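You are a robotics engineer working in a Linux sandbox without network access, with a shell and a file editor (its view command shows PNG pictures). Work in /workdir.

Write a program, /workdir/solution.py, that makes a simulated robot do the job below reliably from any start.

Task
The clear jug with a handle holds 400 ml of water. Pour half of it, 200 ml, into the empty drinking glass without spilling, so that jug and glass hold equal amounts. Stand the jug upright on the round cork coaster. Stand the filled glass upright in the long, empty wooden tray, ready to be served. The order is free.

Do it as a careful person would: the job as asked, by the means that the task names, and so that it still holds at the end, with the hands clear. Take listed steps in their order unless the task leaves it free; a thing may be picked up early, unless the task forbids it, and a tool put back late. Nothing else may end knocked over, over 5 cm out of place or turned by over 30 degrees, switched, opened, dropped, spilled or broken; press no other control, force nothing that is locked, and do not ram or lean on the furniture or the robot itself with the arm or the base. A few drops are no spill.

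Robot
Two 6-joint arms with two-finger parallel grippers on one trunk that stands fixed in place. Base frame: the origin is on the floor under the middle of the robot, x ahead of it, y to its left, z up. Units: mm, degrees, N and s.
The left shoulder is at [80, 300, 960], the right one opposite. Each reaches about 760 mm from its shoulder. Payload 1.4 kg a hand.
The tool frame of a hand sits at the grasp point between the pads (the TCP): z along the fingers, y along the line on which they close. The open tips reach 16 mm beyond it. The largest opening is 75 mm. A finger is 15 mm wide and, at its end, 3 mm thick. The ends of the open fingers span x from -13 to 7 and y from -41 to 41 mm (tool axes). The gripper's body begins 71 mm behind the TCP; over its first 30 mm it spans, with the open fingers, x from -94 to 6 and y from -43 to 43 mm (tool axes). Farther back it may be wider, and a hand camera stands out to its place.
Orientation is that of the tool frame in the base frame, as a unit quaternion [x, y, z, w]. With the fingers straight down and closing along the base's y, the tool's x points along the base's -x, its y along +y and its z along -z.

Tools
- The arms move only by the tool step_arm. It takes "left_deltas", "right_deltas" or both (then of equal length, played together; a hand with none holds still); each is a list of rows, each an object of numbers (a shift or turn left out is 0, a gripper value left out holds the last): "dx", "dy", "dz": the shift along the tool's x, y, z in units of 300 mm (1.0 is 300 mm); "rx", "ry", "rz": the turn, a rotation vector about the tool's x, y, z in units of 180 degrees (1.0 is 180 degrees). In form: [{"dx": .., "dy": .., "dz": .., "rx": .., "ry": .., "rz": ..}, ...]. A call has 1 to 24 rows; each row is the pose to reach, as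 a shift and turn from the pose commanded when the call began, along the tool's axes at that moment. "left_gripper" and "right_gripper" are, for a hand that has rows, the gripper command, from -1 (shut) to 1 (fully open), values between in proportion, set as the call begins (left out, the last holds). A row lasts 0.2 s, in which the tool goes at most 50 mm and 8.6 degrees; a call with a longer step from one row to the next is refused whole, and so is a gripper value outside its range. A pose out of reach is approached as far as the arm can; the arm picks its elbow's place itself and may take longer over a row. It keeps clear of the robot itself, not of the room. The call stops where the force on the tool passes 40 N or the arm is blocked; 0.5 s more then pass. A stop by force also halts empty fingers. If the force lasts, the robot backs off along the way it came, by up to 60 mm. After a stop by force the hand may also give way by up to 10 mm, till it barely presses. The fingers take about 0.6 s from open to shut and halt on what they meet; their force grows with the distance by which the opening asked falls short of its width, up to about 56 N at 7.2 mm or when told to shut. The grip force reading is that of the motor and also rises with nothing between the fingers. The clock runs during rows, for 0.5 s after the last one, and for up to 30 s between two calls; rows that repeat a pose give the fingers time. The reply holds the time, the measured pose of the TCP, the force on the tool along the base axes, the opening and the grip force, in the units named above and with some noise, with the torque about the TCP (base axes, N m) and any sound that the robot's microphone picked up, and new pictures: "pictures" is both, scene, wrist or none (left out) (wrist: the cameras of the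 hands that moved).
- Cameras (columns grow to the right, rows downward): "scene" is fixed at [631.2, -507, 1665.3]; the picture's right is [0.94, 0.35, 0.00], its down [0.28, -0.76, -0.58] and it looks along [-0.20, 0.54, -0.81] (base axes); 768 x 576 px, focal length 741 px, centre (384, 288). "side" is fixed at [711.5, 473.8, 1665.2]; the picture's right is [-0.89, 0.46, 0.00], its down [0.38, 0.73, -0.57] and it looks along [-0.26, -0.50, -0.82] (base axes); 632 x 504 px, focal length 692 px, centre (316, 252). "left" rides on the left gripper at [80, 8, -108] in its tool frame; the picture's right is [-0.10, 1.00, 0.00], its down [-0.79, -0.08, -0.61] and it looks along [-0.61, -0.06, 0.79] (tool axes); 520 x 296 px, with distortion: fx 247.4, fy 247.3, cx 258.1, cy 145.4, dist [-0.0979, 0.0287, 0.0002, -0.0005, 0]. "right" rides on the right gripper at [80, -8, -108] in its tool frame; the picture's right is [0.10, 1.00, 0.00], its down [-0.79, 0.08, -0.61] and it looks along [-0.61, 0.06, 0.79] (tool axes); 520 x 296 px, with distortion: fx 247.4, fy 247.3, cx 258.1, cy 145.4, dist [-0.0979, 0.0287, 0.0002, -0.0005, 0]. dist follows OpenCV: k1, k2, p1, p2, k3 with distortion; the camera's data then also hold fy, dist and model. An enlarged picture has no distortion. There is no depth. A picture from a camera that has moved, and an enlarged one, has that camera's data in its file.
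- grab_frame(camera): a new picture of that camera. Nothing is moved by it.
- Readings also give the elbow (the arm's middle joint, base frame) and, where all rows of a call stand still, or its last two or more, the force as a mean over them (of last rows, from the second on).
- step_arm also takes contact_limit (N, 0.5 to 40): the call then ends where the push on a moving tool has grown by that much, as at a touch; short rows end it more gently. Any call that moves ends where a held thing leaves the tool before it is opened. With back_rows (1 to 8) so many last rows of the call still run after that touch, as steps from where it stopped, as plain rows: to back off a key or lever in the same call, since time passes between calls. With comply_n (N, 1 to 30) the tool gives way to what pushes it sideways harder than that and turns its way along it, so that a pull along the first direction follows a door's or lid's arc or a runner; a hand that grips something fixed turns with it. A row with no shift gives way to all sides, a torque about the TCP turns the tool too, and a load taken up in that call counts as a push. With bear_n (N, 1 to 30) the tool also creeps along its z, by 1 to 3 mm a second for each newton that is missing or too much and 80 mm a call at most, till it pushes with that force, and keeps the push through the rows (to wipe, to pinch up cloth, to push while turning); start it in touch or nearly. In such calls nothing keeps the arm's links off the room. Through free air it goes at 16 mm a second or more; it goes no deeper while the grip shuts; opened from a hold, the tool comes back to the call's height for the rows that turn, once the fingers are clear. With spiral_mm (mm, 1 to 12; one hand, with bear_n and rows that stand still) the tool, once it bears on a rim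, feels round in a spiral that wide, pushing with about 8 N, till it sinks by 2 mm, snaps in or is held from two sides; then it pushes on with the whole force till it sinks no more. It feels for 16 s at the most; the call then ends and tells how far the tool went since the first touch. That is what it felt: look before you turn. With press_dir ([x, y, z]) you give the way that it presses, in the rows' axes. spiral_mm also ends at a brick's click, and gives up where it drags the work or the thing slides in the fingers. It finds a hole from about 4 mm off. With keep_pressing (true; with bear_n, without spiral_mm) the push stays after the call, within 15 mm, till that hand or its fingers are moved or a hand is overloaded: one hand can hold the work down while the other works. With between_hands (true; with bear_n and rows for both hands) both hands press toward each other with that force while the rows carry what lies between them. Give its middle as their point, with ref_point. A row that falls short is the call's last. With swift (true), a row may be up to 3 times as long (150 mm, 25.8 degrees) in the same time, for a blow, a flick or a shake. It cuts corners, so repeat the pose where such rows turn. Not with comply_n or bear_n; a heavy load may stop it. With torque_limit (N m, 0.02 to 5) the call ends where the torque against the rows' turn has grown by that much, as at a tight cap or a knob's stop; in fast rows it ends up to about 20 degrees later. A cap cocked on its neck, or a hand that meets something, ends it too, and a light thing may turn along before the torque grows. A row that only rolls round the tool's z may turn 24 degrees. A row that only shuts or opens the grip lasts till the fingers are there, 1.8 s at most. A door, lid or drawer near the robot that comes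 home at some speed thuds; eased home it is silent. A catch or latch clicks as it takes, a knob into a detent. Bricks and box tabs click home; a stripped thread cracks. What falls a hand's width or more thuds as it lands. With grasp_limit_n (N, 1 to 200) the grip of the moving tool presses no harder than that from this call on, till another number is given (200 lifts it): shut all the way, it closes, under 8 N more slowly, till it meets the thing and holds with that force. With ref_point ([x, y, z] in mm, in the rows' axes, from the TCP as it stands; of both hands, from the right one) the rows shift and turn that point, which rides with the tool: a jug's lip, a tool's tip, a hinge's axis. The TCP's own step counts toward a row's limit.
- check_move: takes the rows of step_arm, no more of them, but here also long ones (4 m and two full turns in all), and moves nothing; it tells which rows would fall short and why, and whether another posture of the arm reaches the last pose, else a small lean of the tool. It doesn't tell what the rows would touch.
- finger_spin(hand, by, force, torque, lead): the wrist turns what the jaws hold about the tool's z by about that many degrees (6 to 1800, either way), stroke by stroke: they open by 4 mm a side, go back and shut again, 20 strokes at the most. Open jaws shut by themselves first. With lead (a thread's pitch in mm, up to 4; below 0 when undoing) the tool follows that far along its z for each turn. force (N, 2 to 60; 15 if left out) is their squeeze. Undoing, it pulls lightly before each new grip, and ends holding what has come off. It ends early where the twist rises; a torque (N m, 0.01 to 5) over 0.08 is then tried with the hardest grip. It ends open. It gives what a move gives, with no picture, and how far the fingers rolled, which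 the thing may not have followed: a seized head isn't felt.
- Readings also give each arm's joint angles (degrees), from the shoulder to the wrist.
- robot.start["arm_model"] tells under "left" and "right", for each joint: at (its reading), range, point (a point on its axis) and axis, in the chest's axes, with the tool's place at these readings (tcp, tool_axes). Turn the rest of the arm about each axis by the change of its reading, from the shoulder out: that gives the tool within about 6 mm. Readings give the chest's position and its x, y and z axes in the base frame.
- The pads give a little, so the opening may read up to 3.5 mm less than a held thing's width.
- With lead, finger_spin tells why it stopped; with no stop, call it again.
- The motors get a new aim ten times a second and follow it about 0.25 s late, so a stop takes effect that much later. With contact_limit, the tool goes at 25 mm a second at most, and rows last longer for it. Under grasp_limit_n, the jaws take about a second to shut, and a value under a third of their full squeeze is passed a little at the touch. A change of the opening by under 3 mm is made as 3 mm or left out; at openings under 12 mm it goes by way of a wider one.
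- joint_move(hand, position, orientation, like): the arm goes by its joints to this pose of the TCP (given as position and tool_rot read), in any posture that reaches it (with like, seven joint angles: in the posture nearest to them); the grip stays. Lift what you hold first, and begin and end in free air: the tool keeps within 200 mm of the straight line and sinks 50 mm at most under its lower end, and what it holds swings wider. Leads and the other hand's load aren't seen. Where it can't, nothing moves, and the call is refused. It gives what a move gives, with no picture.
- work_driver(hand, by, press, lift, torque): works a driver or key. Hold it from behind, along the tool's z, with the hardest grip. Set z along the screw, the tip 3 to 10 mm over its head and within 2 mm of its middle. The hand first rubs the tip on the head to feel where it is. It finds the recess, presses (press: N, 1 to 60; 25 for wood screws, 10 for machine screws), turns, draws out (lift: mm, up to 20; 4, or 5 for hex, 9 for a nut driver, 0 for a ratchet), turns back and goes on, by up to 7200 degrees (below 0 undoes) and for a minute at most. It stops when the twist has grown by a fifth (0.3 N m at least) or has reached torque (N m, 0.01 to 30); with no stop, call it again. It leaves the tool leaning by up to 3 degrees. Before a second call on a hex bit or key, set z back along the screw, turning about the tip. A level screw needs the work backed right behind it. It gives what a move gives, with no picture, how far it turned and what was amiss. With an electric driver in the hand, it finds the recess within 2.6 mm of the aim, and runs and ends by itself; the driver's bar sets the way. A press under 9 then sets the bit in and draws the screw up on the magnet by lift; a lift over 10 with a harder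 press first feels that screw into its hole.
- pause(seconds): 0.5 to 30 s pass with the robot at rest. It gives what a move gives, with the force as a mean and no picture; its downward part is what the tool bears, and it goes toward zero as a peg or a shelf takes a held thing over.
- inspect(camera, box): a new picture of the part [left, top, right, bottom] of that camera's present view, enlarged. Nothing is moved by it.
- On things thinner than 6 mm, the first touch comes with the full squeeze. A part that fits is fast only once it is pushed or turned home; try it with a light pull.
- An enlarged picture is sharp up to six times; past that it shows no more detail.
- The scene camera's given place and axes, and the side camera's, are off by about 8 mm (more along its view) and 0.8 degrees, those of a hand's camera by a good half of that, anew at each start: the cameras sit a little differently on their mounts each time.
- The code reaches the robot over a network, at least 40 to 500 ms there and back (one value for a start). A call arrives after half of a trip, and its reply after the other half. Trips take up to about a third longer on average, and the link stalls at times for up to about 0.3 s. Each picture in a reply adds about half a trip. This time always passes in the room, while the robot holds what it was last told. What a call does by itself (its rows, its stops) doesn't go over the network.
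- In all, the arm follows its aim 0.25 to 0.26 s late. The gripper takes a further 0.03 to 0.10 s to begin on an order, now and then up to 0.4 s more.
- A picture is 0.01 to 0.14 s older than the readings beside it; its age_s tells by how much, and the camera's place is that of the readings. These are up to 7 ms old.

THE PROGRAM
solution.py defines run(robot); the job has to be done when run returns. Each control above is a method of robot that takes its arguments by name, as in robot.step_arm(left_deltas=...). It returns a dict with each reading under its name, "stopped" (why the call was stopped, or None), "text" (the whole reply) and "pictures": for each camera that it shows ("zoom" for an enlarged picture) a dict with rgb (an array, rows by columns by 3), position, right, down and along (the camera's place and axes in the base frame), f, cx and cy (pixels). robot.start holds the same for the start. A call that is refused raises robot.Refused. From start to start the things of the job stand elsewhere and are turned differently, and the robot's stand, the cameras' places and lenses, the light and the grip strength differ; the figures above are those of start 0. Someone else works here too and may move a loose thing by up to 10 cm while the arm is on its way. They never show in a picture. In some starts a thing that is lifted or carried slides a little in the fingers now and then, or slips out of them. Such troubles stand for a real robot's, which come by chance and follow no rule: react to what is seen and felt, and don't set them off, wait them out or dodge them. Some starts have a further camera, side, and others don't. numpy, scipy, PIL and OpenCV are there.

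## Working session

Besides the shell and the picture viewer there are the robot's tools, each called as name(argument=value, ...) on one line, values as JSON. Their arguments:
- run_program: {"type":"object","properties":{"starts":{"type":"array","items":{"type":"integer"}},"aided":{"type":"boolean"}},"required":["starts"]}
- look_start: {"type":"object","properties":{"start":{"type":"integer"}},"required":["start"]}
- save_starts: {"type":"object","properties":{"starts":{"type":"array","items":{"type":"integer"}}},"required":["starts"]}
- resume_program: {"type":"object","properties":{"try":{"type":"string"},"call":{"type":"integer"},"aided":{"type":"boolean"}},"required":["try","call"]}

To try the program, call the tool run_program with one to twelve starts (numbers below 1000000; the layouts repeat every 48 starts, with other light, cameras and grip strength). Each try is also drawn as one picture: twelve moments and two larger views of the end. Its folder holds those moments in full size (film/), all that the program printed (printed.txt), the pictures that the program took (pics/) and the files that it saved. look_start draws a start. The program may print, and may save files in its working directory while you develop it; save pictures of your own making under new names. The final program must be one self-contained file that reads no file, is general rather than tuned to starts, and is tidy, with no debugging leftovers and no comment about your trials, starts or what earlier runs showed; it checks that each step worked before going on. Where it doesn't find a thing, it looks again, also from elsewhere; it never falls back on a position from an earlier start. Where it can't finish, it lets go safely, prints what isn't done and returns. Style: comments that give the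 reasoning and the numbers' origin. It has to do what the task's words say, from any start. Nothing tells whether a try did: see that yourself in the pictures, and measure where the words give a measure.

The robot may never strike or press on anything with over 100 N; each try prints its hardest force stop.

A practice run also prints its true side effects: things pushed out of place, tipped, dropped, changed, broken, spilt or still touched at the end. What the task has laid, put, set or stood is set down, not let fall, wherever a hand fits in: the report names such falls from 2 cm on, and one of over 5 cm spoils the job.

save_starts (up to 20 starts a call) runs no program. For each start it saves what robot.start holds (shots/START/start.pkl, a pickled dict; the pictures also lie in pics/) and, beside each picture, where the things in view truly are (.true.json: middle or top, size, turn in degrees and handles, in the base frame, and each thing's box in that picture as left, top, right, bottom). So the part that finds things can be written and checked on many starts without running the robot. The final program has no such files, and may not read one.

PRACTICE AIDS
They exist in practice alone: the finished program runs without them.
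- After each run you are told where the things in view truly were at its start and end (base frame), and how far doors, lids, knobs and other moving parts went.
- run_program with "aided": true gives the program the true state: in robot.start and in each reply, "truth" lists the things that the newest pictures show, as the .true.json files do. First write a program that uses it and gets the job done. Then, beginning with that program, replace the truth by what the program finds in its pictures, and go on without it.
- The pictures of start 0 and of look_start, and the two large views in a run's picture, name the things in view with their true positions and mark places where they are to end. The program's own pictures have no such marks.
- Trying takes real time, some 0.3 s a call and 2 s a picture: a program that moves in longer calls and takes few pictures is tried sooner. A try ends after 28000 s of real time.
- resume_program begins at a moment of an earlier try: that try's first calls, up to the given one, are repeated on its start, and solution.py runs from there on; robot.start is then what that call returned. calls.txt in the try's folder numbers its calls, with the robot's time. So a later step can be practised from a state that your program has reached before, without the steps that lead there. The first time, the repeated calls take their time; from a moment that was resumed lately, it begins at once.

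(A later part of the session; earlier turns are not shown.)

```bash
cd /workdir; cat src/d_sight.py
```

```text
# ---------------------------------------------------------------- what the things look like
# Clear glass has no colour to go by, only fine lines: rims, outlines, the edge of the water.
# Each thing is a set of such lines, measured off enlarged pictures, in its own frame.

HEIGHTS = {"jug": 167, "glass": 92, "coaster": 6, "tray": 40}
WALLS = {"jug": ([0, 20, 40, 65, 90, 115, 140, 167], [43.8, 45.5, 46.9, 46.2, 43, 40, 38, 40.3]),
         "glass": ([0, 92], [35.2, 39.8])}  # heights, and the outer radius at each
HANDLE = np.array([[54, 0, 148], [68, 0, 143], [76.5, 0, 135], [82, 0, 120], [81, 0, 98], [74.5, 0, 79.5],
                   [67, 0, 61], [53.5, 0, 50]])  # its middle line
# The edge of a finger as its own camera sees it; y counts outward from the pad.
FINGER = np.array([[-39.1, 0.7, -29.9], [-6.5, -0.4, 13.4], [7.1, 1.2, 19.5], [5.7, 7.5, -8.4],
                   [8.6, 22.5, -52.2], [7.7, 23.5, -59.5]])


THICK = 2.5  # the walls
FLOORS = {"jug": 2.0, "glass": 12.0}


def volume(name, level):
    """The ml that stand in a vessel up to this height."""
    z = np.linspace(FLOORS[name], level, 50)
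    return np.pi * np.mean((np.interp(z, *WALLS[name]) - THICK) ** 2) * (level - FLOORS[name]) / 1000


def level_of(name, amount):
    """How high so many ml stand in a vessel."""
    heights = np.linspace(FLOORS[name], HEIGHTS[name], 20)
    return np.interp(amount, [volume(name, height) for height in heights], heights)


def around(name, pose, pad):
    """Points that enclose a thing with a border."""
    radius = {"jug": 75, "glass": 40, "coaster": 50, "tray": 135}[name] + pad
    return moved(pose, np.vstack([ring(radius, -pad / 2), ring(radius, HEIGHTS[name] + pad / 2)]))


def dense(corners, steps):
    corners = np.asarray(corners, float)
    marks = np.linspace(0, len(corners) - 1, steps * (len(corners) - 1) + 1)
    return np.stack([np.interp(marks, np.arange(len(corners)), column) for column in corners.T], -1)


def round_points(radius, degrees, z):
    angle = np.radians(degrees)
    return np.stack(np.broadcast_arrays(radius * np.cos(angle), radius * np.sin(angle), z), -1)


def flared(radius, degrees, z):
    """Points on the jug's wall, which the spout draws out by 11 mm at the rim."""
    spout = 11 * np.exp(-(wrapped(degrees - 180) / 22) ** 2) * np.clip((z - 136) / 31, 0, 1)
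    return round_points(radius + spout, degrees, z)


def outline(name, eye, fine, level=None):
    """The lines that a thing shows to an eye at this place in its frame.

    fine sets their steps, and level is the height of the water in the glass, if that is known.
    """
    toward = bearing(eye)[..., None]
    around = np.linspace(0, 360, 24 * fine + 1)
    front = toward + np.linspace(-60, 60, 5 * fine + 1)
    if name == "coaster":
        return [round_points(49.5, around, 6), round_points(50, front, 0)]
    if name == "tray":
        corners = np.array([[1, 1, 1], [-1, 1, 1], [-1, -1, 1], [1, -1, 1], [1, 1, 1]])
        return [dense(corners * size, 4 * fine) for size in ([125, 65, 40], [121, 61, 40], [125, 65, 0])]
    z = np.linspace(5, HEIGHTS[name] - 5, (12 if name == "jug" else 7) * fine)
    radius = np.interp(z, *WALLS[name])
    # The outline of a turned shape lies where the line of sight grazes it.
    graze = (radius + np.gradient(radius, z) * (eye[..., 2:] - z)) / np.hypot(eye[..., :1], eye[..., 1:2])
    graze = np.degrees(np.arccos(graze.clip(-1, 1)))
    foot = round_points(WALLS[name][1][0], front, 0.5)
    if name == "glass":
        water = [round_points(np.interp(level, *WALLS[name]) - THICK, around[::2], level)] if level else []
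        return [round_points(38.4, around, 91.3), round_points(33, around[::2], 10), foot, *water,
                round_points(radius, toward - graze, z), round_points(radius, toward + graze, z)]
    bar, half = dense(HANDLE, fine), np.array([6, 7.6, 6])
    aside = np.cross(np.gradient(bar, axis=0), bar - eye[..., None, :]) * half
    aside *= half / np.linalg.norm(aside, axis=-1, keepdims=True)
    return [flared(39, around, 167), foot, bar + aside, bar - aside,
            flared(radius, toward - graze, z), flared(radius, toward + graze, z)]


def climb(rate, mean, spread, rounds=7, count=140):
    """Seeks the peak of rate: draws trials, then draws anew like the best of them, and so on.

    Gives the best trial, its rating, and the spread that is left.
    """
    random = np.random.default_rng(0)
    best = mean = np.asarray(mean, float)
    spread = np.diag(spread) if np.ndim(spread) == 1 else spread
    for _ in range(rounds):
        trials = np.vstack([best, mean + random.standard_normal((count, len(mean))) @ spread])
        ratings = rate(trials)
        top = trials[np.argsort(-ratings)[:count // 8]]
        scatter = 0.6 * (top - mean).T @ (top - mean) / len(top) + 0.4 * spread.T @ spread
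        best, mean, spread = top[0], top.mean(0), np.linalg.cholesky(scatter + 1e-9 * np.eye(len(mean))).T
    return best, ratings.max(), spread


def nudged(pose, pivot, changes):
    """A pose shifted and turned (mm and a rotation vector, base axes) about a point."""
    return shift(*(pivot + changes[..., :3]).T) @ rotated(changes[..., 3:]) @ shift(*-pivot) @ pose


class View:
    """A picture with its camera, in which things are found by laying their outlines over it."""

    def __init__(self, picture, offset=0.0):
        self.rgb = picture["rgb"].astype(np.float32)
        self.camera = shift(*(picture["position"] + offset))
        self.camera[:3, :3] = np.c_[picture["right"], picture["down"], picture["along"]]
        self.focus, self.centre = picture["f"], np.array([picture["cx"], picture["cy"]]) - 0.5
        self.free = np.ones(self.rgb.shape[:2], np.uint8)  # not behind the camera's own fingers
        self.level = None  # of the water in the glass
        self.fields = {}

    def pixels(self, poses, points):
        local = moved(inverse(self.camera) @ poses, points)
        return (self.centre + self.focus * local[..., :2] / local[..., 2:].clip(1)).astype(np.float32)

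    def eye(self, poses):
        return moved(inverse(poses), self.camera[None, :3, 3])[..., 0, :]

    def scale(self, point):
        """Pixels for a mm at a point."""
        return self.focus / np.linalg.norm(point - self.camera[:3, 3])

    def field(self, blur):
        """For each pixel, how clearly a line runs there and which way, blurred by so many pixels.

        The strength is taken against the neighbourhood and the grain, so that a faint line counts
        like a bold one in any light. The way is kept as twice and four times the angle: then light
        on dark is the same as dark on light, and lines that run across cancel out.
        """
        blur = round(2 * blur) / 2
        if not self.fields:
            grey = cv2.GaussianBlur(self.rgb.mean(2), None, 1)
            way = cv2.Scharr(grey, -1, 0, 1) - 1j * cv2.Scharr(grey, -1, 1, 0)
            power = abs(way) ** 2 + 1e-6
            grain = 6 * np.median(power) + 1
            clear = self.free * power / np.sqrt((cv2.GaussianBlur(power, None, 2.5) + grain) * (power + grain))
            twice = way ** 2 / power
            self.fields[0] = (np.dstack([twice, twice ** 2]) * clear[..., None] / 2).astype(np.complex64).view(np.float32)
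        if blur not in self.fields:
            self.fields[blur] = cv2.GaussianBlur(self.fields[0], None, blur)
        return self.fields[blur]

    @staticmethod
    def sample(image, pixels):
        rows = pixels.reshape(-1, *pixels.shape[-2:])
        values = [cv2.remap(image, part, None, cv2.INTER_LINEAR) for part in np.array_split(rows, len(rows) // 30000 + 1)]
        return np.concatenate(values).reshape(pixels.shape[:-1] + image.shape[2:])

    def match(self, poses, lines, blur):
        """How well the picture bears out these lines at each pose: about 0 for none, 1 for all."""
        marks = []
        for line in lines:
            pixels = self.pixels(poses, line)
            way = np.diff(pixels, axis=-2).view(np.complex64)[..., 0]
            twice = way.conj() ** 2 / (abs(way) ** 2 + 1e-9)
            seen = self.sample(self.field(blur), (pixels[..., 1:, :] + pixels[..., :-1, :]) / 2).view(np.complex64)
            marks.append((seen[..., 0] * twice + seen[..., 1] * twice ** 2).real.mean(-1))
        # The root favours a pose that explains all lines fairly over one that explains a few well.
        roots = np.sqrt(np.clip(marks, -0.1, None) + 0.15)
        return np.average(roots, 0, [line.shape[-2] for line in lines]) ** 2 - 0.15

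    def wooden(self, poses, name):
        """The share of the coaster's or tray's top that has the warm colour of wood and cork."""
        x, y = choices(np.linspace(-1, 1, 5), (-1, 0, 1))
        points = np.c_[x, y, 0 * x + 1] * ([110, 52, 35] if name == "tray" else [30, 30, 6])
        red, green, blue = np.moveaxis(self.sample(self.rgb, self.pixels(poses, points)), -1, 0)
        return ((red > 1.25 * blue + 8) & (red > 1.03 * green) & (red < 1.7 * green)).mean(-1)

    def rate(self, name, poses, blur, fine=1):
        rating = self.match(poses, outline(name, self.eye(poses), fine, self.level), blur)
        return rating * self.wooden(poses, name) if name in ("coaster", "tray") else rating

    def fit(self, name, guess, aside, up, tilt, anchor=None):
        """The pose near a guess that the picture bears out best, and how well.

        aside, up and tilt tell by how much the guess is typically off, where it tilts about the
        point anchor.
        """
        middle = moved(guess, [[0, 0, HEIGHTS[name] / 2]])[0]
        anchor = middle if anchor is None else anchor
        doubt = np.array([aside, aside, up, tilt, tilt, 6 if name in ("jug", "tray") else 0.01])
        scale = self.scale(middle)

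        def rate(poses, blur, fine):
            change = poses @ inverse(guess)
            change = np.c_[moved(change, [anchor])[:, 0] - anchor, rotation_of(change)]
            return self.rate(name, poses, blur * scale, fine) - 0.004 * ((change / doubt) ** 2).sum(-1)

        count = 1500 + int(10 * aside ** 2)
        trials = nudged(guess, anchor, np.random.default_rng(0).standard_normal((count, 6)) * doubt)
        ratings, fits = rate(trials, 2.5, 1), []
        for _ in range(4):
            pose = trials[ratings.argmax()]
            ratings[np.linalg.norm(trials[:, :3, 3] - pose[:3, 3], axis=1) < 0.7 * min(aside, 15)] = -1
            pivot = middle + pose[:3, 3] - guess[:3, 3]
            change, _, spread = climb(lambda changes: rate(nudged(pose, pivot, changes), 1.5, 1), np.zeros(6),
                                      np.minimum(doubt, [5, 5, 5, 3, 3, 6]))
            change, rating, spread = climb(lambda changes: rate(nudged(pose, pivot, changes), 0.7, 2), change, 1.5 * spread)
            fits.append((nudged(pose, pivot, change), rating, pivot + change[:3], spread))
        pose, _, pivot, spread = max(fits, key=lambda fit: fit[1])
        change, rating, _ = climb(lambda changes: rate(nudged(pose, pivot, changes), 0.7, 2), np.zeros(6), 3 * spread, 10)
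        return nudged(pose, pivot, change), rating

    def fit_held(self, hold, guess):
        """The same for a vessel in a hand, whose reading is off by some mm and degrees."""
        return self.fit(hold.name, guess, 9, 9, 0.5 if self.overhead(hold) else 5, hold.arm.pose[:3, 3])

    def overhead(self, hold):
        """Whether this looks down into the glass. All its lines then run near the rim, and any lean seems to fit."""
        ray = self.camera[:3, 3] - hold.pose[:3, 3]
        return hold.name == "glass" and ray[2] > 1.8 * np.hypot(*ray[:2])

    def turned_held(self, hold):
        """The likeliest pose of a held vessel that may have turned far, above all about the line between the pads."""
        hand = hold.arm.pose
        changes = np.random.default_rng(0).standard_normal((20000, 6)) * [7, 7, 7, 18, 25, 12]
        poses = hand @ shift(*changes[:, :3].T) @ rotated(changes[:, 3:]) @ inverse(hold.planned)
        ratings, fits = self.rate(hold.name, poses, 4 * self.scale(hold.pose[:3, 3])), []
        for _ in range(4):
            best = ratings.argmax()
            ratings[np.linalg.norm(changes[:, 3:] - changes[best, 3:], axis=1) < 12] = -1
            fits.append(self.fit(hold.name, poses[best], 5, 5, 4, hand[:3, 3]))
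        return max(fits, key=lambda fit: fit[1])[0]

    def water(self, name, pose):
        """Heights in an upright vessel, and how clearly the edge of the water shows at each."""
        z = np.arange(14, HEIGHTS[name] - 7, 0.25)[:, None]
        radius, toward = np.interp(z, *WALLS[name]) - THICK, bearing(self.eye(pose))
        arcs = [round_points(radius, toward + np.linspace(*ends, 40), z) for ends in ((-70, 70), (100, 260))]
        return z[:, 0], np.mean([self.match(pose, [arc], 0.5 * self.scale(pose[:3, 3])) for arc in arcs], 0)

    def blank(self, name, pose):
        """Hides the lines of a thing, so that they aren't taken for another's."""
        for line in outline(name, self.eye(pose), 2):
            width = round(5 * self.scale(pose[:3, 3]))
            cv2.polylines(self.free, [self.pixels(pose, line).round().astype(np.int32)], False, 0, max(width, 2))
        self.fields = {}

    def search(self, name, count, near=None):
        """The likeliest few places of a thing on the part of the desk that is in reach, or near a place."""
        step = 8 if name == "tray" else 5
        poses = standing(*choices(np.arange(220, 880, step), np.arange(-440, 320, step),
                                  np.arange(0, 180, 6) if name == "tray" else [0]))
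        if near is not None:
            poses = poses[distance(poses, near) < 140]
        middles = self.sample(self.free, self.pixels(poses, [[0, 0, HEIGHTS[name] / 2]]))[:, 0]
        poses = poses[middles > 0]
        if name in ("coaster", "tray") and len(poses):
            poses = poses[self.wooden(poses, name) > 0.45]
        if not len(poses):
            return []
        blur = 0.5 * step * self.scale(poses[:, :3, 3].mean(0))
        ratings, places = self.rate(name, poses, blur), []
        while len(places) < count and ratings.max() > 0:
            place = poses[ratings.argmax()]
            ratings[distance(poses, place) < 25] = 0
            places.append(self.spun(name, place))
        return places

    def spun(self, name, place):
        """The jug at this place, turned to where handle and spout show. Other things as they are."""
        if name != "jug":
            return place
        turned = place @ turn("z", np.arange(0, 360, 5))
        return turned[self.rate(name, turned, 2 * self.scale(place[:3, 3]), 2).argmax()]


def finger_lines(opening):
    edge = dense(FINGER, 8) + [0, opening / 2, 0]
    return [edge, edge * [1, -1, 1]]


def mount_error(view, arm):
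    """How far a hand's camera sits from its given place, in the tool frame, told by the open fingers."""
    lines = finger_lines(arm.opening)

    def rate(errors, blur):
        return view.match(arm.pose @ shift(*-errors.T), lines, blur)

    error, _, spread = climb(lambda errors: rate(errors, 2), np.zeros(3), [5, 4, 6])
    error, rating, _ = climb(lambda errors: rate(errors, 0), error, 2 * spread)
    return error, rating


def hide_hand(view, arm):
    """Blanks the camera's own fingers and the rail that they run on."""
    fingers = [np.vstack([line, [[8, line[-1, 1], -85], [-60, line[0, 1], -65]]]) for line in finger_lines(arm.opening)]
    rail = [[6, -50, -66], [6, 50, -66], [6, 50, -110], [6, -50, -110]]
    for part in (*fingers, rail):
        cv2.fillPoly(view.free, [view.pixels(arm.pose, part).astype(np.int32)], 0)
    view.free = cv2.erode(view.free, np.ones((7, 7), np.uint8))


def levelled(pose, anchor):
    """Stands a pose upright by turning it about a point."""
    axis = np.cross(pose[:3, 2], [0, 0, 1])
    return nudged(pose, anchor, np.r_[0, 0, 0, np.degrees(axis)])


def enlarged(robot, camera, pose=None, points=None):
    """A picture of the part of a camera's view that holds these points, or of all of it."""
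    lens = robot.start["pictures"][camera]
    size = lens["rgb"].shape[1::-1]
    box = np.array([(0, 0), size])
    if points is not None:
        local = moved(inverse(pose), points)
        rays = local[:, :2] / local[:, 2:].clip(20)
        squares, (k1, k2) = (rays ** 2).sum(1, keepdims=True).clip(0, 2), lens.get("dist", (0, 0))[:2]
        pixels = [lens["cx"], lens["cy"]] + lens["f"] * rays * (1 + k1 * squares + k2 * squares ** 2)
        part = np.clip([pixels.min(0), pixels.max(0)], 0, size)
        box = part if (part[1] - part[0]).min() > 30 else box
    return robot.inspect(camera=camera, box=box.astype(int).ravel().tolist())["pictures"]["zoom"]


class Camera:
    """A fixed camera. Its errors come to much the same shift all over the desk, which it learns."""

    # Ratings from which a thing counts as seen; look-alikes stay below.
    SEEN = {"coaster": 0.5, "tray": 0.5, "jug": 0.33, "glass": 0.33}

    def __init__(self, robot, name):
        self.robot, self.name = robot, name
        self.given = View(robot.start["pictures"][name]).camera
        self.sights = {}  # where it saw the standing things, without the offset
        self.offset = np.zeros(3)
        self.distrust()

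    def distrust(self):
        """It sits some 8 mm off its given place, and looks some 0.8 degrees aside."""
        self.doubt = np.hypot(8, 0.014 * np.linalg.norm(self.given[:3, 3] - [500, 0, DESK]))

    def mend(self, errors, gain):
        """Shifts the offset by the errors of the named things' sights. Along a line of sight they tell nothing."""
        rays = np.array([self.sights[name][:3, 3] - self.given[:3, 3] for name in errors])
        errors = np.array(list(errors.values()))
        across = errors - rays * ((errors * rays).sum(1) / (rays ** 2).sum(1))[:, None]
        self.offset = self.offset + gain * across.mean(0)

    def learn(self, name, place):
        """Corrects the offset by a thing that a hand has found at this place, to some 4 mm."""
        self.mend({name: (place - self.place(name, place[2, 3]))[:3, 3]}, self.doubt ** 2 / (self.doubt ** 2 + 4 ** 2))
        self.doubt = 4.0

    def view(self, points=None):
        return View(enlarged(self.robot, self.name, shift(*self.offset) @ self.given, points), self.offset)

    def place(self, name, z=DESK):
        return self.grounded(self.sights[name], z)

    def grounded(self, sight, z=DESK):
        """Where a sight puts a thing that stands at this height, which tells more than its size does."""
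        foot, ray = sight[:3, 3] + self.offset, sight[:3, 3] - self.given[:3, 3]
        foot = foot + ray * (z - foot[2]) / ray[2]
        return standing(foot[0], foot[1], heading_of(sight), z)

    def spot(self, wide, name, last, anywhere, jug):
        """A sight of a thing, or None, and its rating. jug is a pose not to take for the glass."""
        def fit(view, guess, doubt):
            if name == "glass" and jug is not None:
                view.blank("jug", jug)
            return view.fit(name, guess, doubt, doubt, 0.5)

        fits = [] if last is None else [fit(wide, last, 4)]
        sure = name in self.sights and fits[0][1] > 1.3 * self.SEEN[name]
        if not sure:
            fits += [fit(wide, guess, 4) for guess in wide.search(name, 5, None if anywhere else last)]
        if not sure and name in WALLS:
            # The fine lines of glass are only told from their look-alikes in an enlarged picture.
            likely, fits = sorted(fits, key=lambda fit: -fit[1]), []
            for guess, rating in likely:
                if (rating > max(0.65 * likely[0][1], 0.6 * self.SEEN[name]) and len(fits) < 3
                        and all(distance(guess, pose) > 15 for pose, _ in fits)):
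                    view = self.view(around(name, guess, 25))
                    fits.append(fit(view, view.spun(name, guess), 7))
                    if fits[-1][1] > 1.4 * self.SEEN[name]:
                        break
        pose, rating = max(fits, key=lambda fit: fit[1], default=(None, 0))
        return shift(*-self.offset) @ pose if rating > self.SEEN[name] else None, rating


class Eyes:
    """All cameras. The fixed ones keep track of the things; those on the hands look closely."""

    def __init__(self, robot, arms):
        self.robot, pictures = robot, robot.start["pictures"]
        self.cameras = [Camera(robot, name) for name in ("scene", "side") if name in pictures]
        self.mounts, self.mount_errors, self.windows = {}, {}, {}
        for arm in arms:
            view = View(pictures[arm.side])
            hide_hand(view, arm)
            self.mounts[arm], self.mount_errors[arm] = inverse(arm.pose) @ view.camera, (np.zeros(3), 0.0)
            view.camera, view.free[[0, -1]], view.free[:, [0, -1]] = self.mounts[arm], 0, 0
            self.windows[arm] = view, cv2.distanceTransform(view.free, cv2.DIST_L2, 3)

    def shown(self, arm, poses, points):
        """The share of points that an open hand at these poses would see, with 5 degrees to spare for its errors."""
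        view, clearance = self.windows[arm]
        return (view.sample(clearance, view.pixels(inverse(poses), points)) / (0.09 * view.focus)).clip(0, 1).mean(-1)

    def hand(self, arm, points=None):
        picture = enlarged(self.robot, arm.side, arm.pose @ self.mounts[arm], points)
        view = View(picture, arm.pose[:3, :3] @ self.mount_errors[arm][0])
        hide_hand(view, arm)
        return view

    def calibrate(self, arm):
        """Finds how the hand's camera sits; dark fingers show poorly on the desk, so the best try is kept."""
        if self.mount_errors[arm][1] < 0.8 and arm.opening > 70:
            found = mount_error(View(enlarged(self.robot, arm.side)), arm)
            self.mount_errors[arm] = max(found, self.mount_errors[arm], key=lambda error: error[1])

    def seers(self, name):
        """The fixed cameras that have seen a thing where it stands, the surest first."""
        return sorted((camera for camera in self.cameras if name in camera.sights), key=lambda camera: camera.doubt)

    def forget(self, name):
        for camera in self.seers(name):
            del camera.sights[name]

    def match(self, heights):
        """Sets the less sure fixed camera right by the surer one, through the things that both see at these heights."""
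        surer, *others = sorted(self.cameras, key=lambda camera: camera.doubt)
        for other in others:
            errors = {name: (surer.place(name, z) - other.place(name, z))[:3, 3]
                      for name, z in heights.items() if name in surer.sights and name in other.sights}
            if errors:
                other.mend(errors, 1)
                other.doubt = min(other.doubt, surer.doubt + 1)

    def find(self, name, last, anywhere, jug, slack, wides):
        """Looks for a thing by the fixed cameras, first where it stood. Tells whether it is "still" or "moved".

        Gives None if it isn't seen. wides keeps the cameras' whole pictures from one thing to the next.
        """
        seers, news, still = self.seers(name), [], False
        for camera in seers + [camera for camera in self.cameras if camera not in seers]:
            wides[camera] = wides.get(camera) or camera.view()
            sight, rating = camera.spot(wides[camera], name, last, anywhere, jug)
            if sight is None:
                continue
            if camera in seers:
                away = distance(camera.grounded(sight), camera.place(name))
            else:
                away = np.inf if last is None else distance(camera.grounded(sight), last) - 2 * camera.doubt
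            if away > slack:
                news.append((rating, camera, sight))
                continue
            still = True
            camera.sights.setdefault(name, sight)
            if not anywhere:
                break
        if still or not news:
            return "still" if still else None
        self.forget(name)
        _, best, best_sight = max(news, key=lambda new: new[0])
        for _, camera, sight in news:
            if distance(camera.grounded(sight), best.grounded(best_sight)) < 10 + 2 * (camera.doubt + best.doubt):
                camera.sights[name] = sight
        return "moved"

    def held(self, hold, watch=None):
        """Where a held vessel is seen, by the fixed cameras or in the watching view if there is one; else None."""
        def fixed():
            return [camera.view(around(hold.name, hold.pose, 40)) for camera in self.cameras]

        views = [watch] if watch else fixed()
        fits = [view.fit_held(hold, hold.pose) for view in views]
        if hold.by_handle and max(rating for _, rating in fits) < 0.42:
            # It is hidden, or its weight has turned it in the fingers, which a vessel that hangs by its
            # rim isn't prone to. What one picture suggests, the others must bear out.
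            witnesses = views + (fixed() if watch else []) + [self.hand(hold.arm)]
            guesses = [hold.pose] + [view.turned_held(hold) for view in witnesses]
            trials = [[view.fit_held(hold, guess) for view in witnesses] for guess in guesses]
            support = [sum(max(0, rating - 0.23) for _, rating in trial) for trial in trials]
            support[0] += 0.06
            *fits, (own, own_rating) = trials[np.argmax(support)]
            fits = fits[:len(views)]
            # The holding hand's own camera shares its errors, so it only tells of a big turn.
            if not watch and max(rating for _, rating in fits) < 0.3 and own_rating > 0.25:
                return own if angle_between(own, hold.pose) > 12 else None
        seen = [(*fit, view) for fit, view in zip(fits, views) if fit[1] > (0.2 if view.overhead(hold) else 0.3)]
        seen.sort(key=lambda sight: sight[2].overhead(hold) - sight[1])
        if not seen:
            return None
        # A picture tells how the vessel is turned, and its place to 2 mm across the line of sight, but
        # along it only to 3 % of the distance. The arm's reading, good to 6 mm, or 9 in height, fills in.
        pose = nudged(hold.pose, hold.arm.pose[:3, 3], np.r_[0, 0, 0, rotation_of(seen[0][0] @ inverse(hold.pose))])
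        mouth = [0, 0, HEIGHTS[hold.name], 1]
        weights, pull = np.diag(1 / np.square([6, 6, 9])), 0
        for sight, _, view in seen:
            ray = (sight @ mouth - view.camera[:, 3])[:3]
            weight = inverse(2 ** 2 * np.eye(3) + 0.03 ** 2 * np.outer(ray, ray))
            weights, pull = weights + weight, pull + weight @ ((sight - pose) @ mouth)[:3]
        return shift(*np.linalg.solve(weights, pull)) @ pose
```

```bash
cd /workdir; cat src/e_job.py
```

```text
# ---------------------------------------------------------------- the job

THINGS = ("coaster", "tray", "jug", "glass")
EMPTY = {"jug": 0.32, "glass": 0.22}  # kg, from how far they bend the arm
STANDS_ON = {"jug": 6, "glass": 4}  # the coaster's thickness, and that of the tray's floor
STATED = 400.0  # ml in the jug, by the task
OFF_COASTER = 16.0  # so far from the coaster's middle, the jug's foot of radius 44 overhangs it by 10 mm
ROUNDS = 14  # the job takes two to four; the rest are for slips and things that get moved


class Pouring:
    """The right hand tips the jug over the glass while the left hand's camera watches both."""

    def __init__(self, job, heading, floor, lean):
        self.job, self.hold, self.arm, self.glass = job, job.hold, job.right, job.places["glass"]
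        self.heading, self.floor, self.lean, self.tilt = heading, floor, lean, READY
        self.righting = np.eye(4)  # sets the camera's place right, by the glass that stands before it
        self.dry = 0.0  # lines in the empty glass that could pass for the water's edge

    def poses(self, tilts):
        return pouring(self.glass, self.heading, tilts, self.floor, self.lean)

    def view(self, points):
        view = self.job.eyes.hand(self.job.left, points)
        view.camera = self.righting @ view.camera
        return view

    def jug_view(self):
        return self.view(moved(self.hold.pose, np.vstack([ring(60, 182), ring(50, 70)])))

    def glass_view(self):
        view = self.view(around("glass", self.glass, 12))
        if view.rate("glass", self.glass, 0.7 * view.scale(self.glass[:3, 3]), 2) < 0.2:
            raise Trouble("the glass has been moved")
        return view

    def miss(self, pose):
        """How far the lip of a jug at this pose is from its place."""
        return np.linalg.norm(moved(pose, [LIP]) - moved(self.poses(self.tilt), [LIP]))

    def strayed(self):
        """Whether the lip has left its place. It may be 25 mm off before the stream meets the rim."""
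        pose, rating = self.jug_view().fit("jug", self.hold.pose, 5, 5, 2.5, self.arm.pose[:3, 3])
        return rating < 0.18 or self.miss(pose) > 17

    def level(self):
        """Reads the ml in the glass off the edge of the water, and tells whether that showed."""
        heights, clarity = self.glass_view().water("glass", self.glass)
        amounts = np.array([volume("glass", height) for height in heights])
        clarity = (clarity - 0.7 * self.dry) * (amounts > self.job.poured - 20) * (amounts < self.job.poured + 110)
        if clarity.max() > 0.22:
            self.job.poured = amounts[clarity.argmax()]
        return clarity.max() > 0.22

    def tip(self, tilt, pace=12):
        poses, self.tilt = self.poses(np.linspace(self.tilt, tilt, 12)), tilt
        self.hold.mass = self.job.mass("jug")
        self.arm.follow(self.arm.joints(poses @ self.hold.grip), pace=pace, mass=self.hold.mass, learn=False)

    def aim(self, tilt, within):
        """Brings the lip to its place, at a tilt at which nothing runs yet."""
        for count in range(5):
            pose = self.job.eyes.held(self.hold, self.jug_view())
            if pose is None:
                raise Trouble("the jug's mouth is not to be seen")
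            self.job.hangs(pose)
            self.job.check_handle()
            if self.tilt == tilt and self.miss(pose) < within + count:
                return
            self.glass_view()
            self.tilt, self.lean = tilt, self.job.plan.pouring_lean(self.hold, self.heading, self.floor)
            self.arm.straight(self.poses(tilt) @ self.hold.grip, pace=12)
        raise Trouble("the lip doesn't come to rest over the glass")

    def stream(self, goal):
        """Tips the jug by little steps till the glass seems to hold goal. Tells whether the lip kept its place."""
        job, last, then = self.job, self.job.poured, 0.0
        while True:
            self.level()
            now = self.arm.reading["clock"]
            rate, left = max(0, job.poured - last) / (now - then), goal - job.poured
            last, then = job.poured, now
            if left < rate:
                return True
            if self.strayed():
                return False
            # Water comes at 64 degrees, and each further degree lets out 17 ml.
            due = 63 + job.poured / 17 + (STATED - 2 * job.half()) / 17
            if self.tilt > due + 7:
                raise Trouble("the water in the glass is not seen to rise")
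            # A step is as big as will bring a third of what is missing, less what is still running.
            step = max(np.clip((left / 3 + 4 - rate) / 17, 0, 1.1), min(2, due - 2 - self.tilt) * (rate < 1))
            if step > 0.1:
                self.tip(self.tilt + step)
            else:
                self.arm.wait(0.5)

    def run(self, righting):
        self.righting, job, goal = righting, self.job, self.job.half()
        try:
            for tilt, within in ((38, 18), (48, 10), (56, 6)):
                self.aim(tilt, within)
            if not job.poured:
                self.dry = self.glass_view().water("glass", self.glass)[1].clip(0)
            for _ in range(5):
                # Waves lift the water's edge by some ml, so the last word is a picture of still water.
                steady = self.stream(goal + 1)
                self.tip(max(56, self.tilt - 8) if steady else 56, 30)
                self.arm.wait(2.5)
                job.shared = self.level() and job.poured > goal - 6
                if job.shared:
                    break
                if not steady:
                    self.aim(56, 6)
        finally:
            self.tip(READY, 40)


class Job:
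    def __init__(self, robot):
        self.robot = robot
        self.arms = self.left, self.right = Arm(robot, "left"), Arm(robot, "right")
        self.eyes = Eyes(robot, self.arms)
        self.places = {}  # the things that stand on the desk
        self.plan = Planner(self.arms, self.places, self.eyes.shown)
        lenses = [camera.given[:3, 3] for camera in self.eyes.cameras]
        self.parking = {arm: self.plan.parking(arm, lenses) for arm in self.arms}
        self.hold = None  # set while fingers are at a vessel
        self.inside = False  # they have gone on to straddle its wall or handle
        self.view = None  # the last close look at a standing vessel
        self.fills = []  # measures of what the jug held at first
        self.poured = 0.0
        self.shared = False

    def mass(self, name):
        return EMPTY[name] + (STATED - self.poured if name == "jug" else self.poured) / 1000

    # ------------------------------------------------------------ looking

    def travel(self, arm, pose, least_room=-8):
        room, route = self.plan.route(arm, pose)
        if room < least_room:
            raise Trouble(f"something is in the {arm.side} arm's way")
        arm.follow(route, pace=40)

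    def park(self, arm):
        if distance(arm.target, self.parking[arm]) > 1:
            self.travel(arm, self.parking[arm], -np.inf)
            arm.grip(75)

    def covered(self):
        """Whether the jug stands or hangs over the coaster, which then shows dimly and bent, or not at all."""
        jug = self.jug()
        return jug is not None and "coaster" in self.places and distance(jug, self.places["coaster"]) < 60

    def jug(self):
        return self.hold.pose if self.hold and self.hold.name == "jug" else self.places.get("jug")

    def refresh(self):
        """Takes each thing's place from the surest fixed camera that has seen it."""
        heights = dict.fromkeys(THINGS, DESK)
        if len(self.places.keys() & {"coaster", "tray"}) == 2:
            for name in self.places.keys() & STANDS_ON:
                heights[name] += STANDS_ON[name] * (self.off_goal(name) < 40)
        self.eyes.match(heights)
        for name, z in heights.items():
            if self.eyes.seers(name):
                self.places[name] = self.eyes.seers(name)[0].place(name, z)
            elif name in self.places:
                self.places[name] = standing(*self.places[name][:2, 3], heading_of(self.places[name]), z)

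    def track(self, names=None):
        """Follows the standing things by the fixed cameras, or looks for the named ones anywhere.

        Tells for each whether it is "still", "moved" or, with None, not seen.
        """
        found, wides = {}, {}
        for name in names or [name for name in THINGS if name in self.places]:
            slack = 25 if name == "coaster" and self.covered() else 10
            jug = self.jug() if found.get("jug", True) else None
            found[name] = self.eyes.find(name, self.places.get(name), bool(names), jug, slack, wides)
            self.refresh()
        return found

    def survey(self):
        """Finds all things anew; a hand goes to look for what the fixed cameras don't see."""
        for name, found in self.track(THINGS).items():
            if not found and not (name == "coaster" and self.covered()):
                self.eyes.forget(name)
                self.seek(name)
        self.refresh()

    def seek(self, name):
        """Looks over the desk from several sides, with the hand well above all that stands there."""
        for arm, x, y, heading in ((self.right, 300, -120, 0), (self.left, 300, 120, -10), (self.right, 330, -330, 45),
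                                   (self.left, 330, 330, -50), (self.right, 430, -60, 10), (self.left, 240, 0, -30)):
            self.travel(arm, shift(x, y, 985) @ pointing(heading, 80))
            self.eyes.calibrate(arm)
            found = self.track([name])[name]
            for guess in [] if found else self.eyes.hand(arm).search(name, 4):
                place, _, rating = self.locate(arm, name, guess, 15)
                found = rating > 0.45 and (name != "glass" or distance(place, self.places["jug"]) > 70)
                if found:
                    self.places[name] = place
                    self.refresh()
                    break
            self.park(arm)
            if found:
                return
        raise Trouble(f"the {name} is not to be seen standing anywhere")

    def locate(self, arm, name, guess, doubt):
        """A standing thing by a hand's camera: its place, the tilted pose that it shows in, and the rating.

        The hand is truly turned some degrees from its reading, so the thing seems to lean. Standing
        it upright about the fingertips takes that error out.
        """
        self.view = self.eyes.hand(arm, around(name, guess, 1.5 * doubt))
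        self.view.level = self.poured and level_of("glass", self.poured)
        seen, rating = self.view.fit(name, guess, doubt, 11, 3, arm.pose[:3, 3])
        return levelled(seen, arm.pose[:3, 3]), seen, rating

    def correct(self, name, place):
        """Sets the fixed cameras right by where a hand has found a thing."""
        before, seers = self.places[name], self.eyes.seers(name)
        known = seers and seers[0].doubt < 6
        self.places[name] = standing(*place[:2, 3], heading_of(place), before[2, 3])
        for camera in seers:
            camera.learn(name, self.places[name])
        self.refresh()
        # What only a hand has seen goes along, once the change is due to the arms' errors and not the cameras'.
        for other in self.places:
            if known and not self.eyes.seers(other):
                self.places[other] = shift(*(self.places[name] - before)[:3, 3]) @ self.places[other]

    def confirm(self, name, place):
        """Checks that nothing has been moved, and that the fixed cameras agree with a hand's look."""
        shifted = [other for other, found in self.track().items() if found == "moved"]
        if shifted or distance(place, self.places[name]) > 30:
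            raise Trouble(f"the {(shifted or [name])[0]} has been moved")
        self.correct(name, place)

    def off_goal(self, name):
        """How far the jug is from the coaster's middle, or the glass from the room that it has in the tray."""
        if name == "jug":
            return distance(self.places["jug"], self.places["coaster"])
        local = (inverse(self.places["tray"]) @ self.places["glass"])[:2, 3]
        return np.linalg.norm((abs(local) - [86, 26]).clip(0))

    # ------------------------------------------------------------ taking and standing

    def look(self, hold):
        """Looks at a vessel from where the hand will come, and gives its place as this arm reckons it."""
        arm, name = hold.arm, hold.name
        self.travel(arm, self.plan.viewpoint(arm, name, bearing((self.places[name] @ hold.grip)[:3, 2])))
        self.eyes.calibrate(arm)
        place, seen, rating = self.locate(arm, name, self.places[name], 18)
        if rating < 0.35:
            raise Trouble(f"the {name} is not where it was")
        if name == "jug" and not self.poured:
            self.measure_fill(seen)
        if distance(place, self.places[name]) > 25:
            # Either it was moved while the arm hid it, or the fixed cameras are far off.
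            self.park(arm)
            if self.track()[name] == "still" or not self.eyes.seers(name):
                for camera in self.eyes.cameras:
                    camera.distrust()
                self.correct(name, place)
        self.confirm(name, place)
        return place

    def take(self, hold, place):
        """Looks at a vessel from just outside the grip until the hand is lined up, and takes it up."""
        arm, name = hold.arm, hold.name
        # Jaws that stand this wide pass the bar or the wall with some 10 or 20 mm to spare.
        arm.grip(32 if hold.by_handle else 44)
        self.travel(arm, hold.outside(place @ hold.grip))
        self.hold = hold
        for count in range(5):
            arm.settle()
            found, seen, rating = self.locate(arm, name, place, 9)
            if rating < 0.18:
                raise Trouble(f"the {name} is not before the hand")
            wanted = found @ hold.grip
            wanted[:3, :3] = (seen @ hold.grip)[:3, :3]
            miss = np.linalg.norm((hold.outside(wanted) - arm.pose)[:3, 3])
            if miss > 40:
                raise Trouble(f"the {name} has been moved")
            # So near, the fingers hide much and sights scatter by some mm, so later ones count by half.
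            place, hand = (between(place, found, 3)[1], between(hand, wanted, 3)[1]) if count else (found, wanted)
            if miss < (10 if count else 7):
                break
            arm.straight(hold.outside(hand), pace=15)
        else:
            raise Trouble(f"the hand doesn't come to rest before the {name}")
        self.confirm(name, place)
        self.inside = True
        arm.straight(hand, pace=8)
        arm.settle()
        arm.grip(0)
        if not (10 < arm.opening < 21 if hold.by_handle else SHUT < arm.opening < 22):
            raise Trouble(f"the fingers missed the {name}")
        arm.relax()
        hold.home = self.places.pop(name)
        hold.grip = hold.planned = inverse(standing(*hold.home[:2, 3], heading_of(place), hold.home[2, 3])) @ arm.pose
        self.eyes.forget(name)
        arm.load_at = (inverse(hold.grip) @ WEIGHS_AT[name])[:3]
        lift = arm.joints(between(arm.target, shift(0, 0, DESK + LIFTS[name] + 4 - hold.home[2, 3]) @ arm.target))
        arm.follow(np.vstack([[arm.aim] * 9, lift]), pace=8, learn=False,
                   mass=np.r_[np.linspace(0, hold.mass, 9), np.full(len(lift), hold.mass)])

    def hangs(self, pose):
        """Corrects the grip by how the held vessel is seen to hang; it sags and slides in the fingers."""
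        self.hold.grip = inverse(pose) @ self.hold.arm.pose

    def review(self):
        """Looks at the held vessel and at the standing things. Tells whether these are where they were."""
        self.hold.arm.settle()
        pose = self.eyes.held(self.hold)
        if pose is not None:
            self.hangs(pose)
        return "moved" not in self.track().values()

    def carry(self, way):
        """Takes the held vessel along a way, with a look after each stage. Gives up where something has changed."""
        hold, arm, grip = self.hold, self.hold.arm, self.hold.grip
        margin = min(GOOD, arm.margin(arm.joints(way @ grip)).min())
        while len(way) > 1:
            stage = self.plan.stage(hold, way)
            arm.follow(arm.joints(stage @ hold.grip), pace=20)
            way = way[len(stage) - 1:]
            if (not self.review() or angle_between(grip, hold.grip) > 12
                    or arm.margin(arm.joints(way @ hold.grip)).min() < margin - 10):
                return False
        return True

    def deliver(self):
        """Carries the held vessel to its goal, looks whether it hangs right over it, and stands it there."""
        hold, arm, arrived = self.hold, self.hold.arm, False
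        self.review()
        for count in range(9):
            if not arrived:
                room, end, way = self.plan.delivery(hold, self.liking(hold.name))
                arrived = self.carry(way)
            # A grip that has changed may have taken the room that the plan counted on.
            elif self.plan.loaded(hold, np.array([way[-1], end]), skip=["tray"]).min() < min(room, GOOD) - 7:
                arrived = False
            elif (distance(hold.pose, way[-1]) < 6 + count
                  and np.linalg.norm(rotation_of(inverse(way[-1]) @ hold.pose)[:2]) < 3.5 + count / 2):
                return self.lower(end)
            else:
                arrived = self.carry(between(arm.target @ inverse(hold.grip), way[-1]))
        raise Trouble(f"the {hold.name} doesn't come to rest over its place")

    def lower(self, end):
        """Lowers the held vessel till the hand no longer follows, and eases the arm of its load there.

        The steps are small, as the soft wrist shoves the foot aside by as much as it is ordered too low.
        """
        arm, lags = self.hold.arm, []
        for height in range(12, -50, -5):
            arm.straight(shift(0, 0, height) @ end @ self.hold.grip, pace=6, learn=False)
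            lags.append(arm.pose[2, 3] - arm.target[2, 3])
            if lags[-1] > min(lags) + 4:
                break
        touch = arm.joints(shift(0, 0, lags[-1] - 3) @ arm.target)
        arm.follow(np.array([touch] * 9), pace=6, mass=0.0, learn=False)
        self.withdraw()

    def withdraw(self):
        """Opens the fingers and draws them clear of the vessel."""
        hold, arm = self.hold, self.hold.arm
        place = self.places.setdefault(hold.name, standing(*hold.pose[:2, 3], heading_of(hold.pose)))
        if self.inside:
            arm.relax()
            arm.grip(32 if hold.by_handle else 44)
            # A jug that rocks flat may bring its handle deeper in between the fingers.
            deeper = min(0, (inverse(arm.pose) @ place @ HANDLE_GRIP)[2, 3]) if hold.by_handle else 0
            arm.straight(hold.outside(arm.target) @ shift(0, 0, deeper), pace=10)
        self.hold, self.inside = None, False
        arm.straight(shift(0, 0, 90) @ arm.target @ turn("y", 15) if hold.by_handle else shift(0, 0, 15) @ arm.target)

    def clear(self):
        """Ends whatever the hands are at, safely, and takes them out of the way."""
        hold = self.hold
        if hold and hold.arm.mass and hold.arm.opening > SHUT:
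            self.park(self.left if hold.arm is self.right else self.right)
            self.deliver()
        elif hold:
            self.withdraw()
        for arm in self.arms:
            self.park(arm)

    def let_go(self):
        """The last resort: whatever is still held is stood down right below where it hangs."""
        for _ in range(3):
            try:
                if self.hold and self.hold.arm.mass:
                    self.lower(standing(*self.hold.pose[:2, 3], heading_of(self.hold.pose)))
                return self.clear()
            except (Trouble, self.robot.Refused) as trouble:
                print(f"Trouble: {trouble}.")

    # ------------------------------------------------------------ pouring

    def measure_fill(self, seen):
        heights, clarity = self.view.water("jug", seen)
        clarity[(heights < 50) | (heights > 95)] = 0
        if clarity.max() > 0.35:
            self.fills.append(volume("jug", heights[clarity.argmax()]))

    def half(self):
        """The ml to pour. The jug's level reads to within 20 ml; only beyond that does it overrule the task's figure."""
        fill = np.median(self.fills) if self.fills else STATED
        return np.interp(abs(fill - STATED), [15, 30], [STATED, fill]) / 2

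    def check_handle(self):
        """The hand makes up for a jug that has swivelled a little; beyond that it is better taken anew."""
        if angle_between(self.hold.grip, self.hold.planned) > 28:
            raise Trouble("the jug has turned in the fingers")

    def approach(self):
        """Brings the jug up to the glass, wherever that stands by then."""
        self.review()
        for _ in range(5):
            self.check_handle()
            heading, floor, lean, way = self.plan.pour(self.hold)
            if self.carry(way):
                return Pouring(self, heading, floor, lean)
        raise Trouble("the jug doesn't get to the glass")

    def pour(self):
        """Brings the jug up to the glass and the left hand's camera up to both, and pours."""
        pouring = self.approach()
        self.travel(self.left, self.plan.watch(self.left, self.hold, pouring.poses(np.array([READY, 50, 80]))))
        self.eyes.calibrate(self.left)
        place, seen, rating = self.locate(self.left, "glass", pouring.glass, 15)
        if rating < 0.35 or distance(place, pouring.glass) > 35 or self.track()["glass"] == "moved":
            raise Trouble("the glass has been moved")
        pouring.run(pouring.glass @ inverse(seen))
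        self.park(self.left)

    # ------------------------------------------------------------ the whole

    def undone(self):
        undone = [] if self.shared else ["the water is not shared"]
        if len(self.places) < len(THINGS):
            return undone + ["jug and glass are not known to stand where they should"]
        return (undone + ["the jug is not on the coaster"] * int(self.off_goal("jug") > OFF_COASTER)
                + ["the glass is not in the tray"] * int(self.off_goal("glass") > 10))

    def handle(self):
        return Hold(self.right, "jug", self.mass("jug"), HANDLE_GRIP, self.places.get("jug"), by_handle=True)

    def liking(self, name):
        """A jug that is still to be poured from should be stood with its handle toward the hand."""
        return self.plan.handle_liking(self.handle()) if name == "jug" and not self.shared else None

    def next_hold(self, arms, least_room):
        """How to take the vessel that is to be moved next."""
        if not self.shared and self.plan.standing_room(self.handle(), self.places["jug"]) > least_room:
            return self.handle()
        if not self.shared or self.off_goal("jug") > OFF_COASTER:
            return self.plan.pinch("jug", self.mass("jug"), [self.right], self.liking("jug"))
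        return self.plan.pinch("glass", self.mass("glass"), arms)

    def advance(self):
        """Does the next thing that is to do. The grip is chosen anew once a hand has looked."""
        hold = self.next_hold(self.arms, 0.8 * GOOD)
        place = self.look(hold)
        again = self.next_hold([hold.arm], 0.6 * GOOD)
        if again.name != hold.name:
            return
        self.take(again, between(place, self.places[hold.name], 3)[1])
        if again.by_handle:
            self.pour()
        self.deliver()


def run(robot):
    job = Job(robot)
    for arm in job.arms:
        arm.straight(shift(*arm.target[:2, 3], 990) @ pointing(bearing(arm.target[:3, 3] - arm.base), 70))
    troubles = []
    for rounds_left in range(ROUNDS, -1, -1):
        try:
            job.clear()
            job.survey()
            if not (job.undone() and rounds_left):
                break
            job.advance()
            troubles.clear()
        except (Trouble, robot.Refused) as trouble:
            print(f"Trouble: {trouble}.")
            troubles.append(str(trouble))
            if troubles.count(str(trouble)) == 4:
                break
    job.let_go()
    print("Not done: " + "; ".join(job.undone()) + "." if job.undone() else f"Done: the glass holds {job.poured:.0f} ml.")
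```

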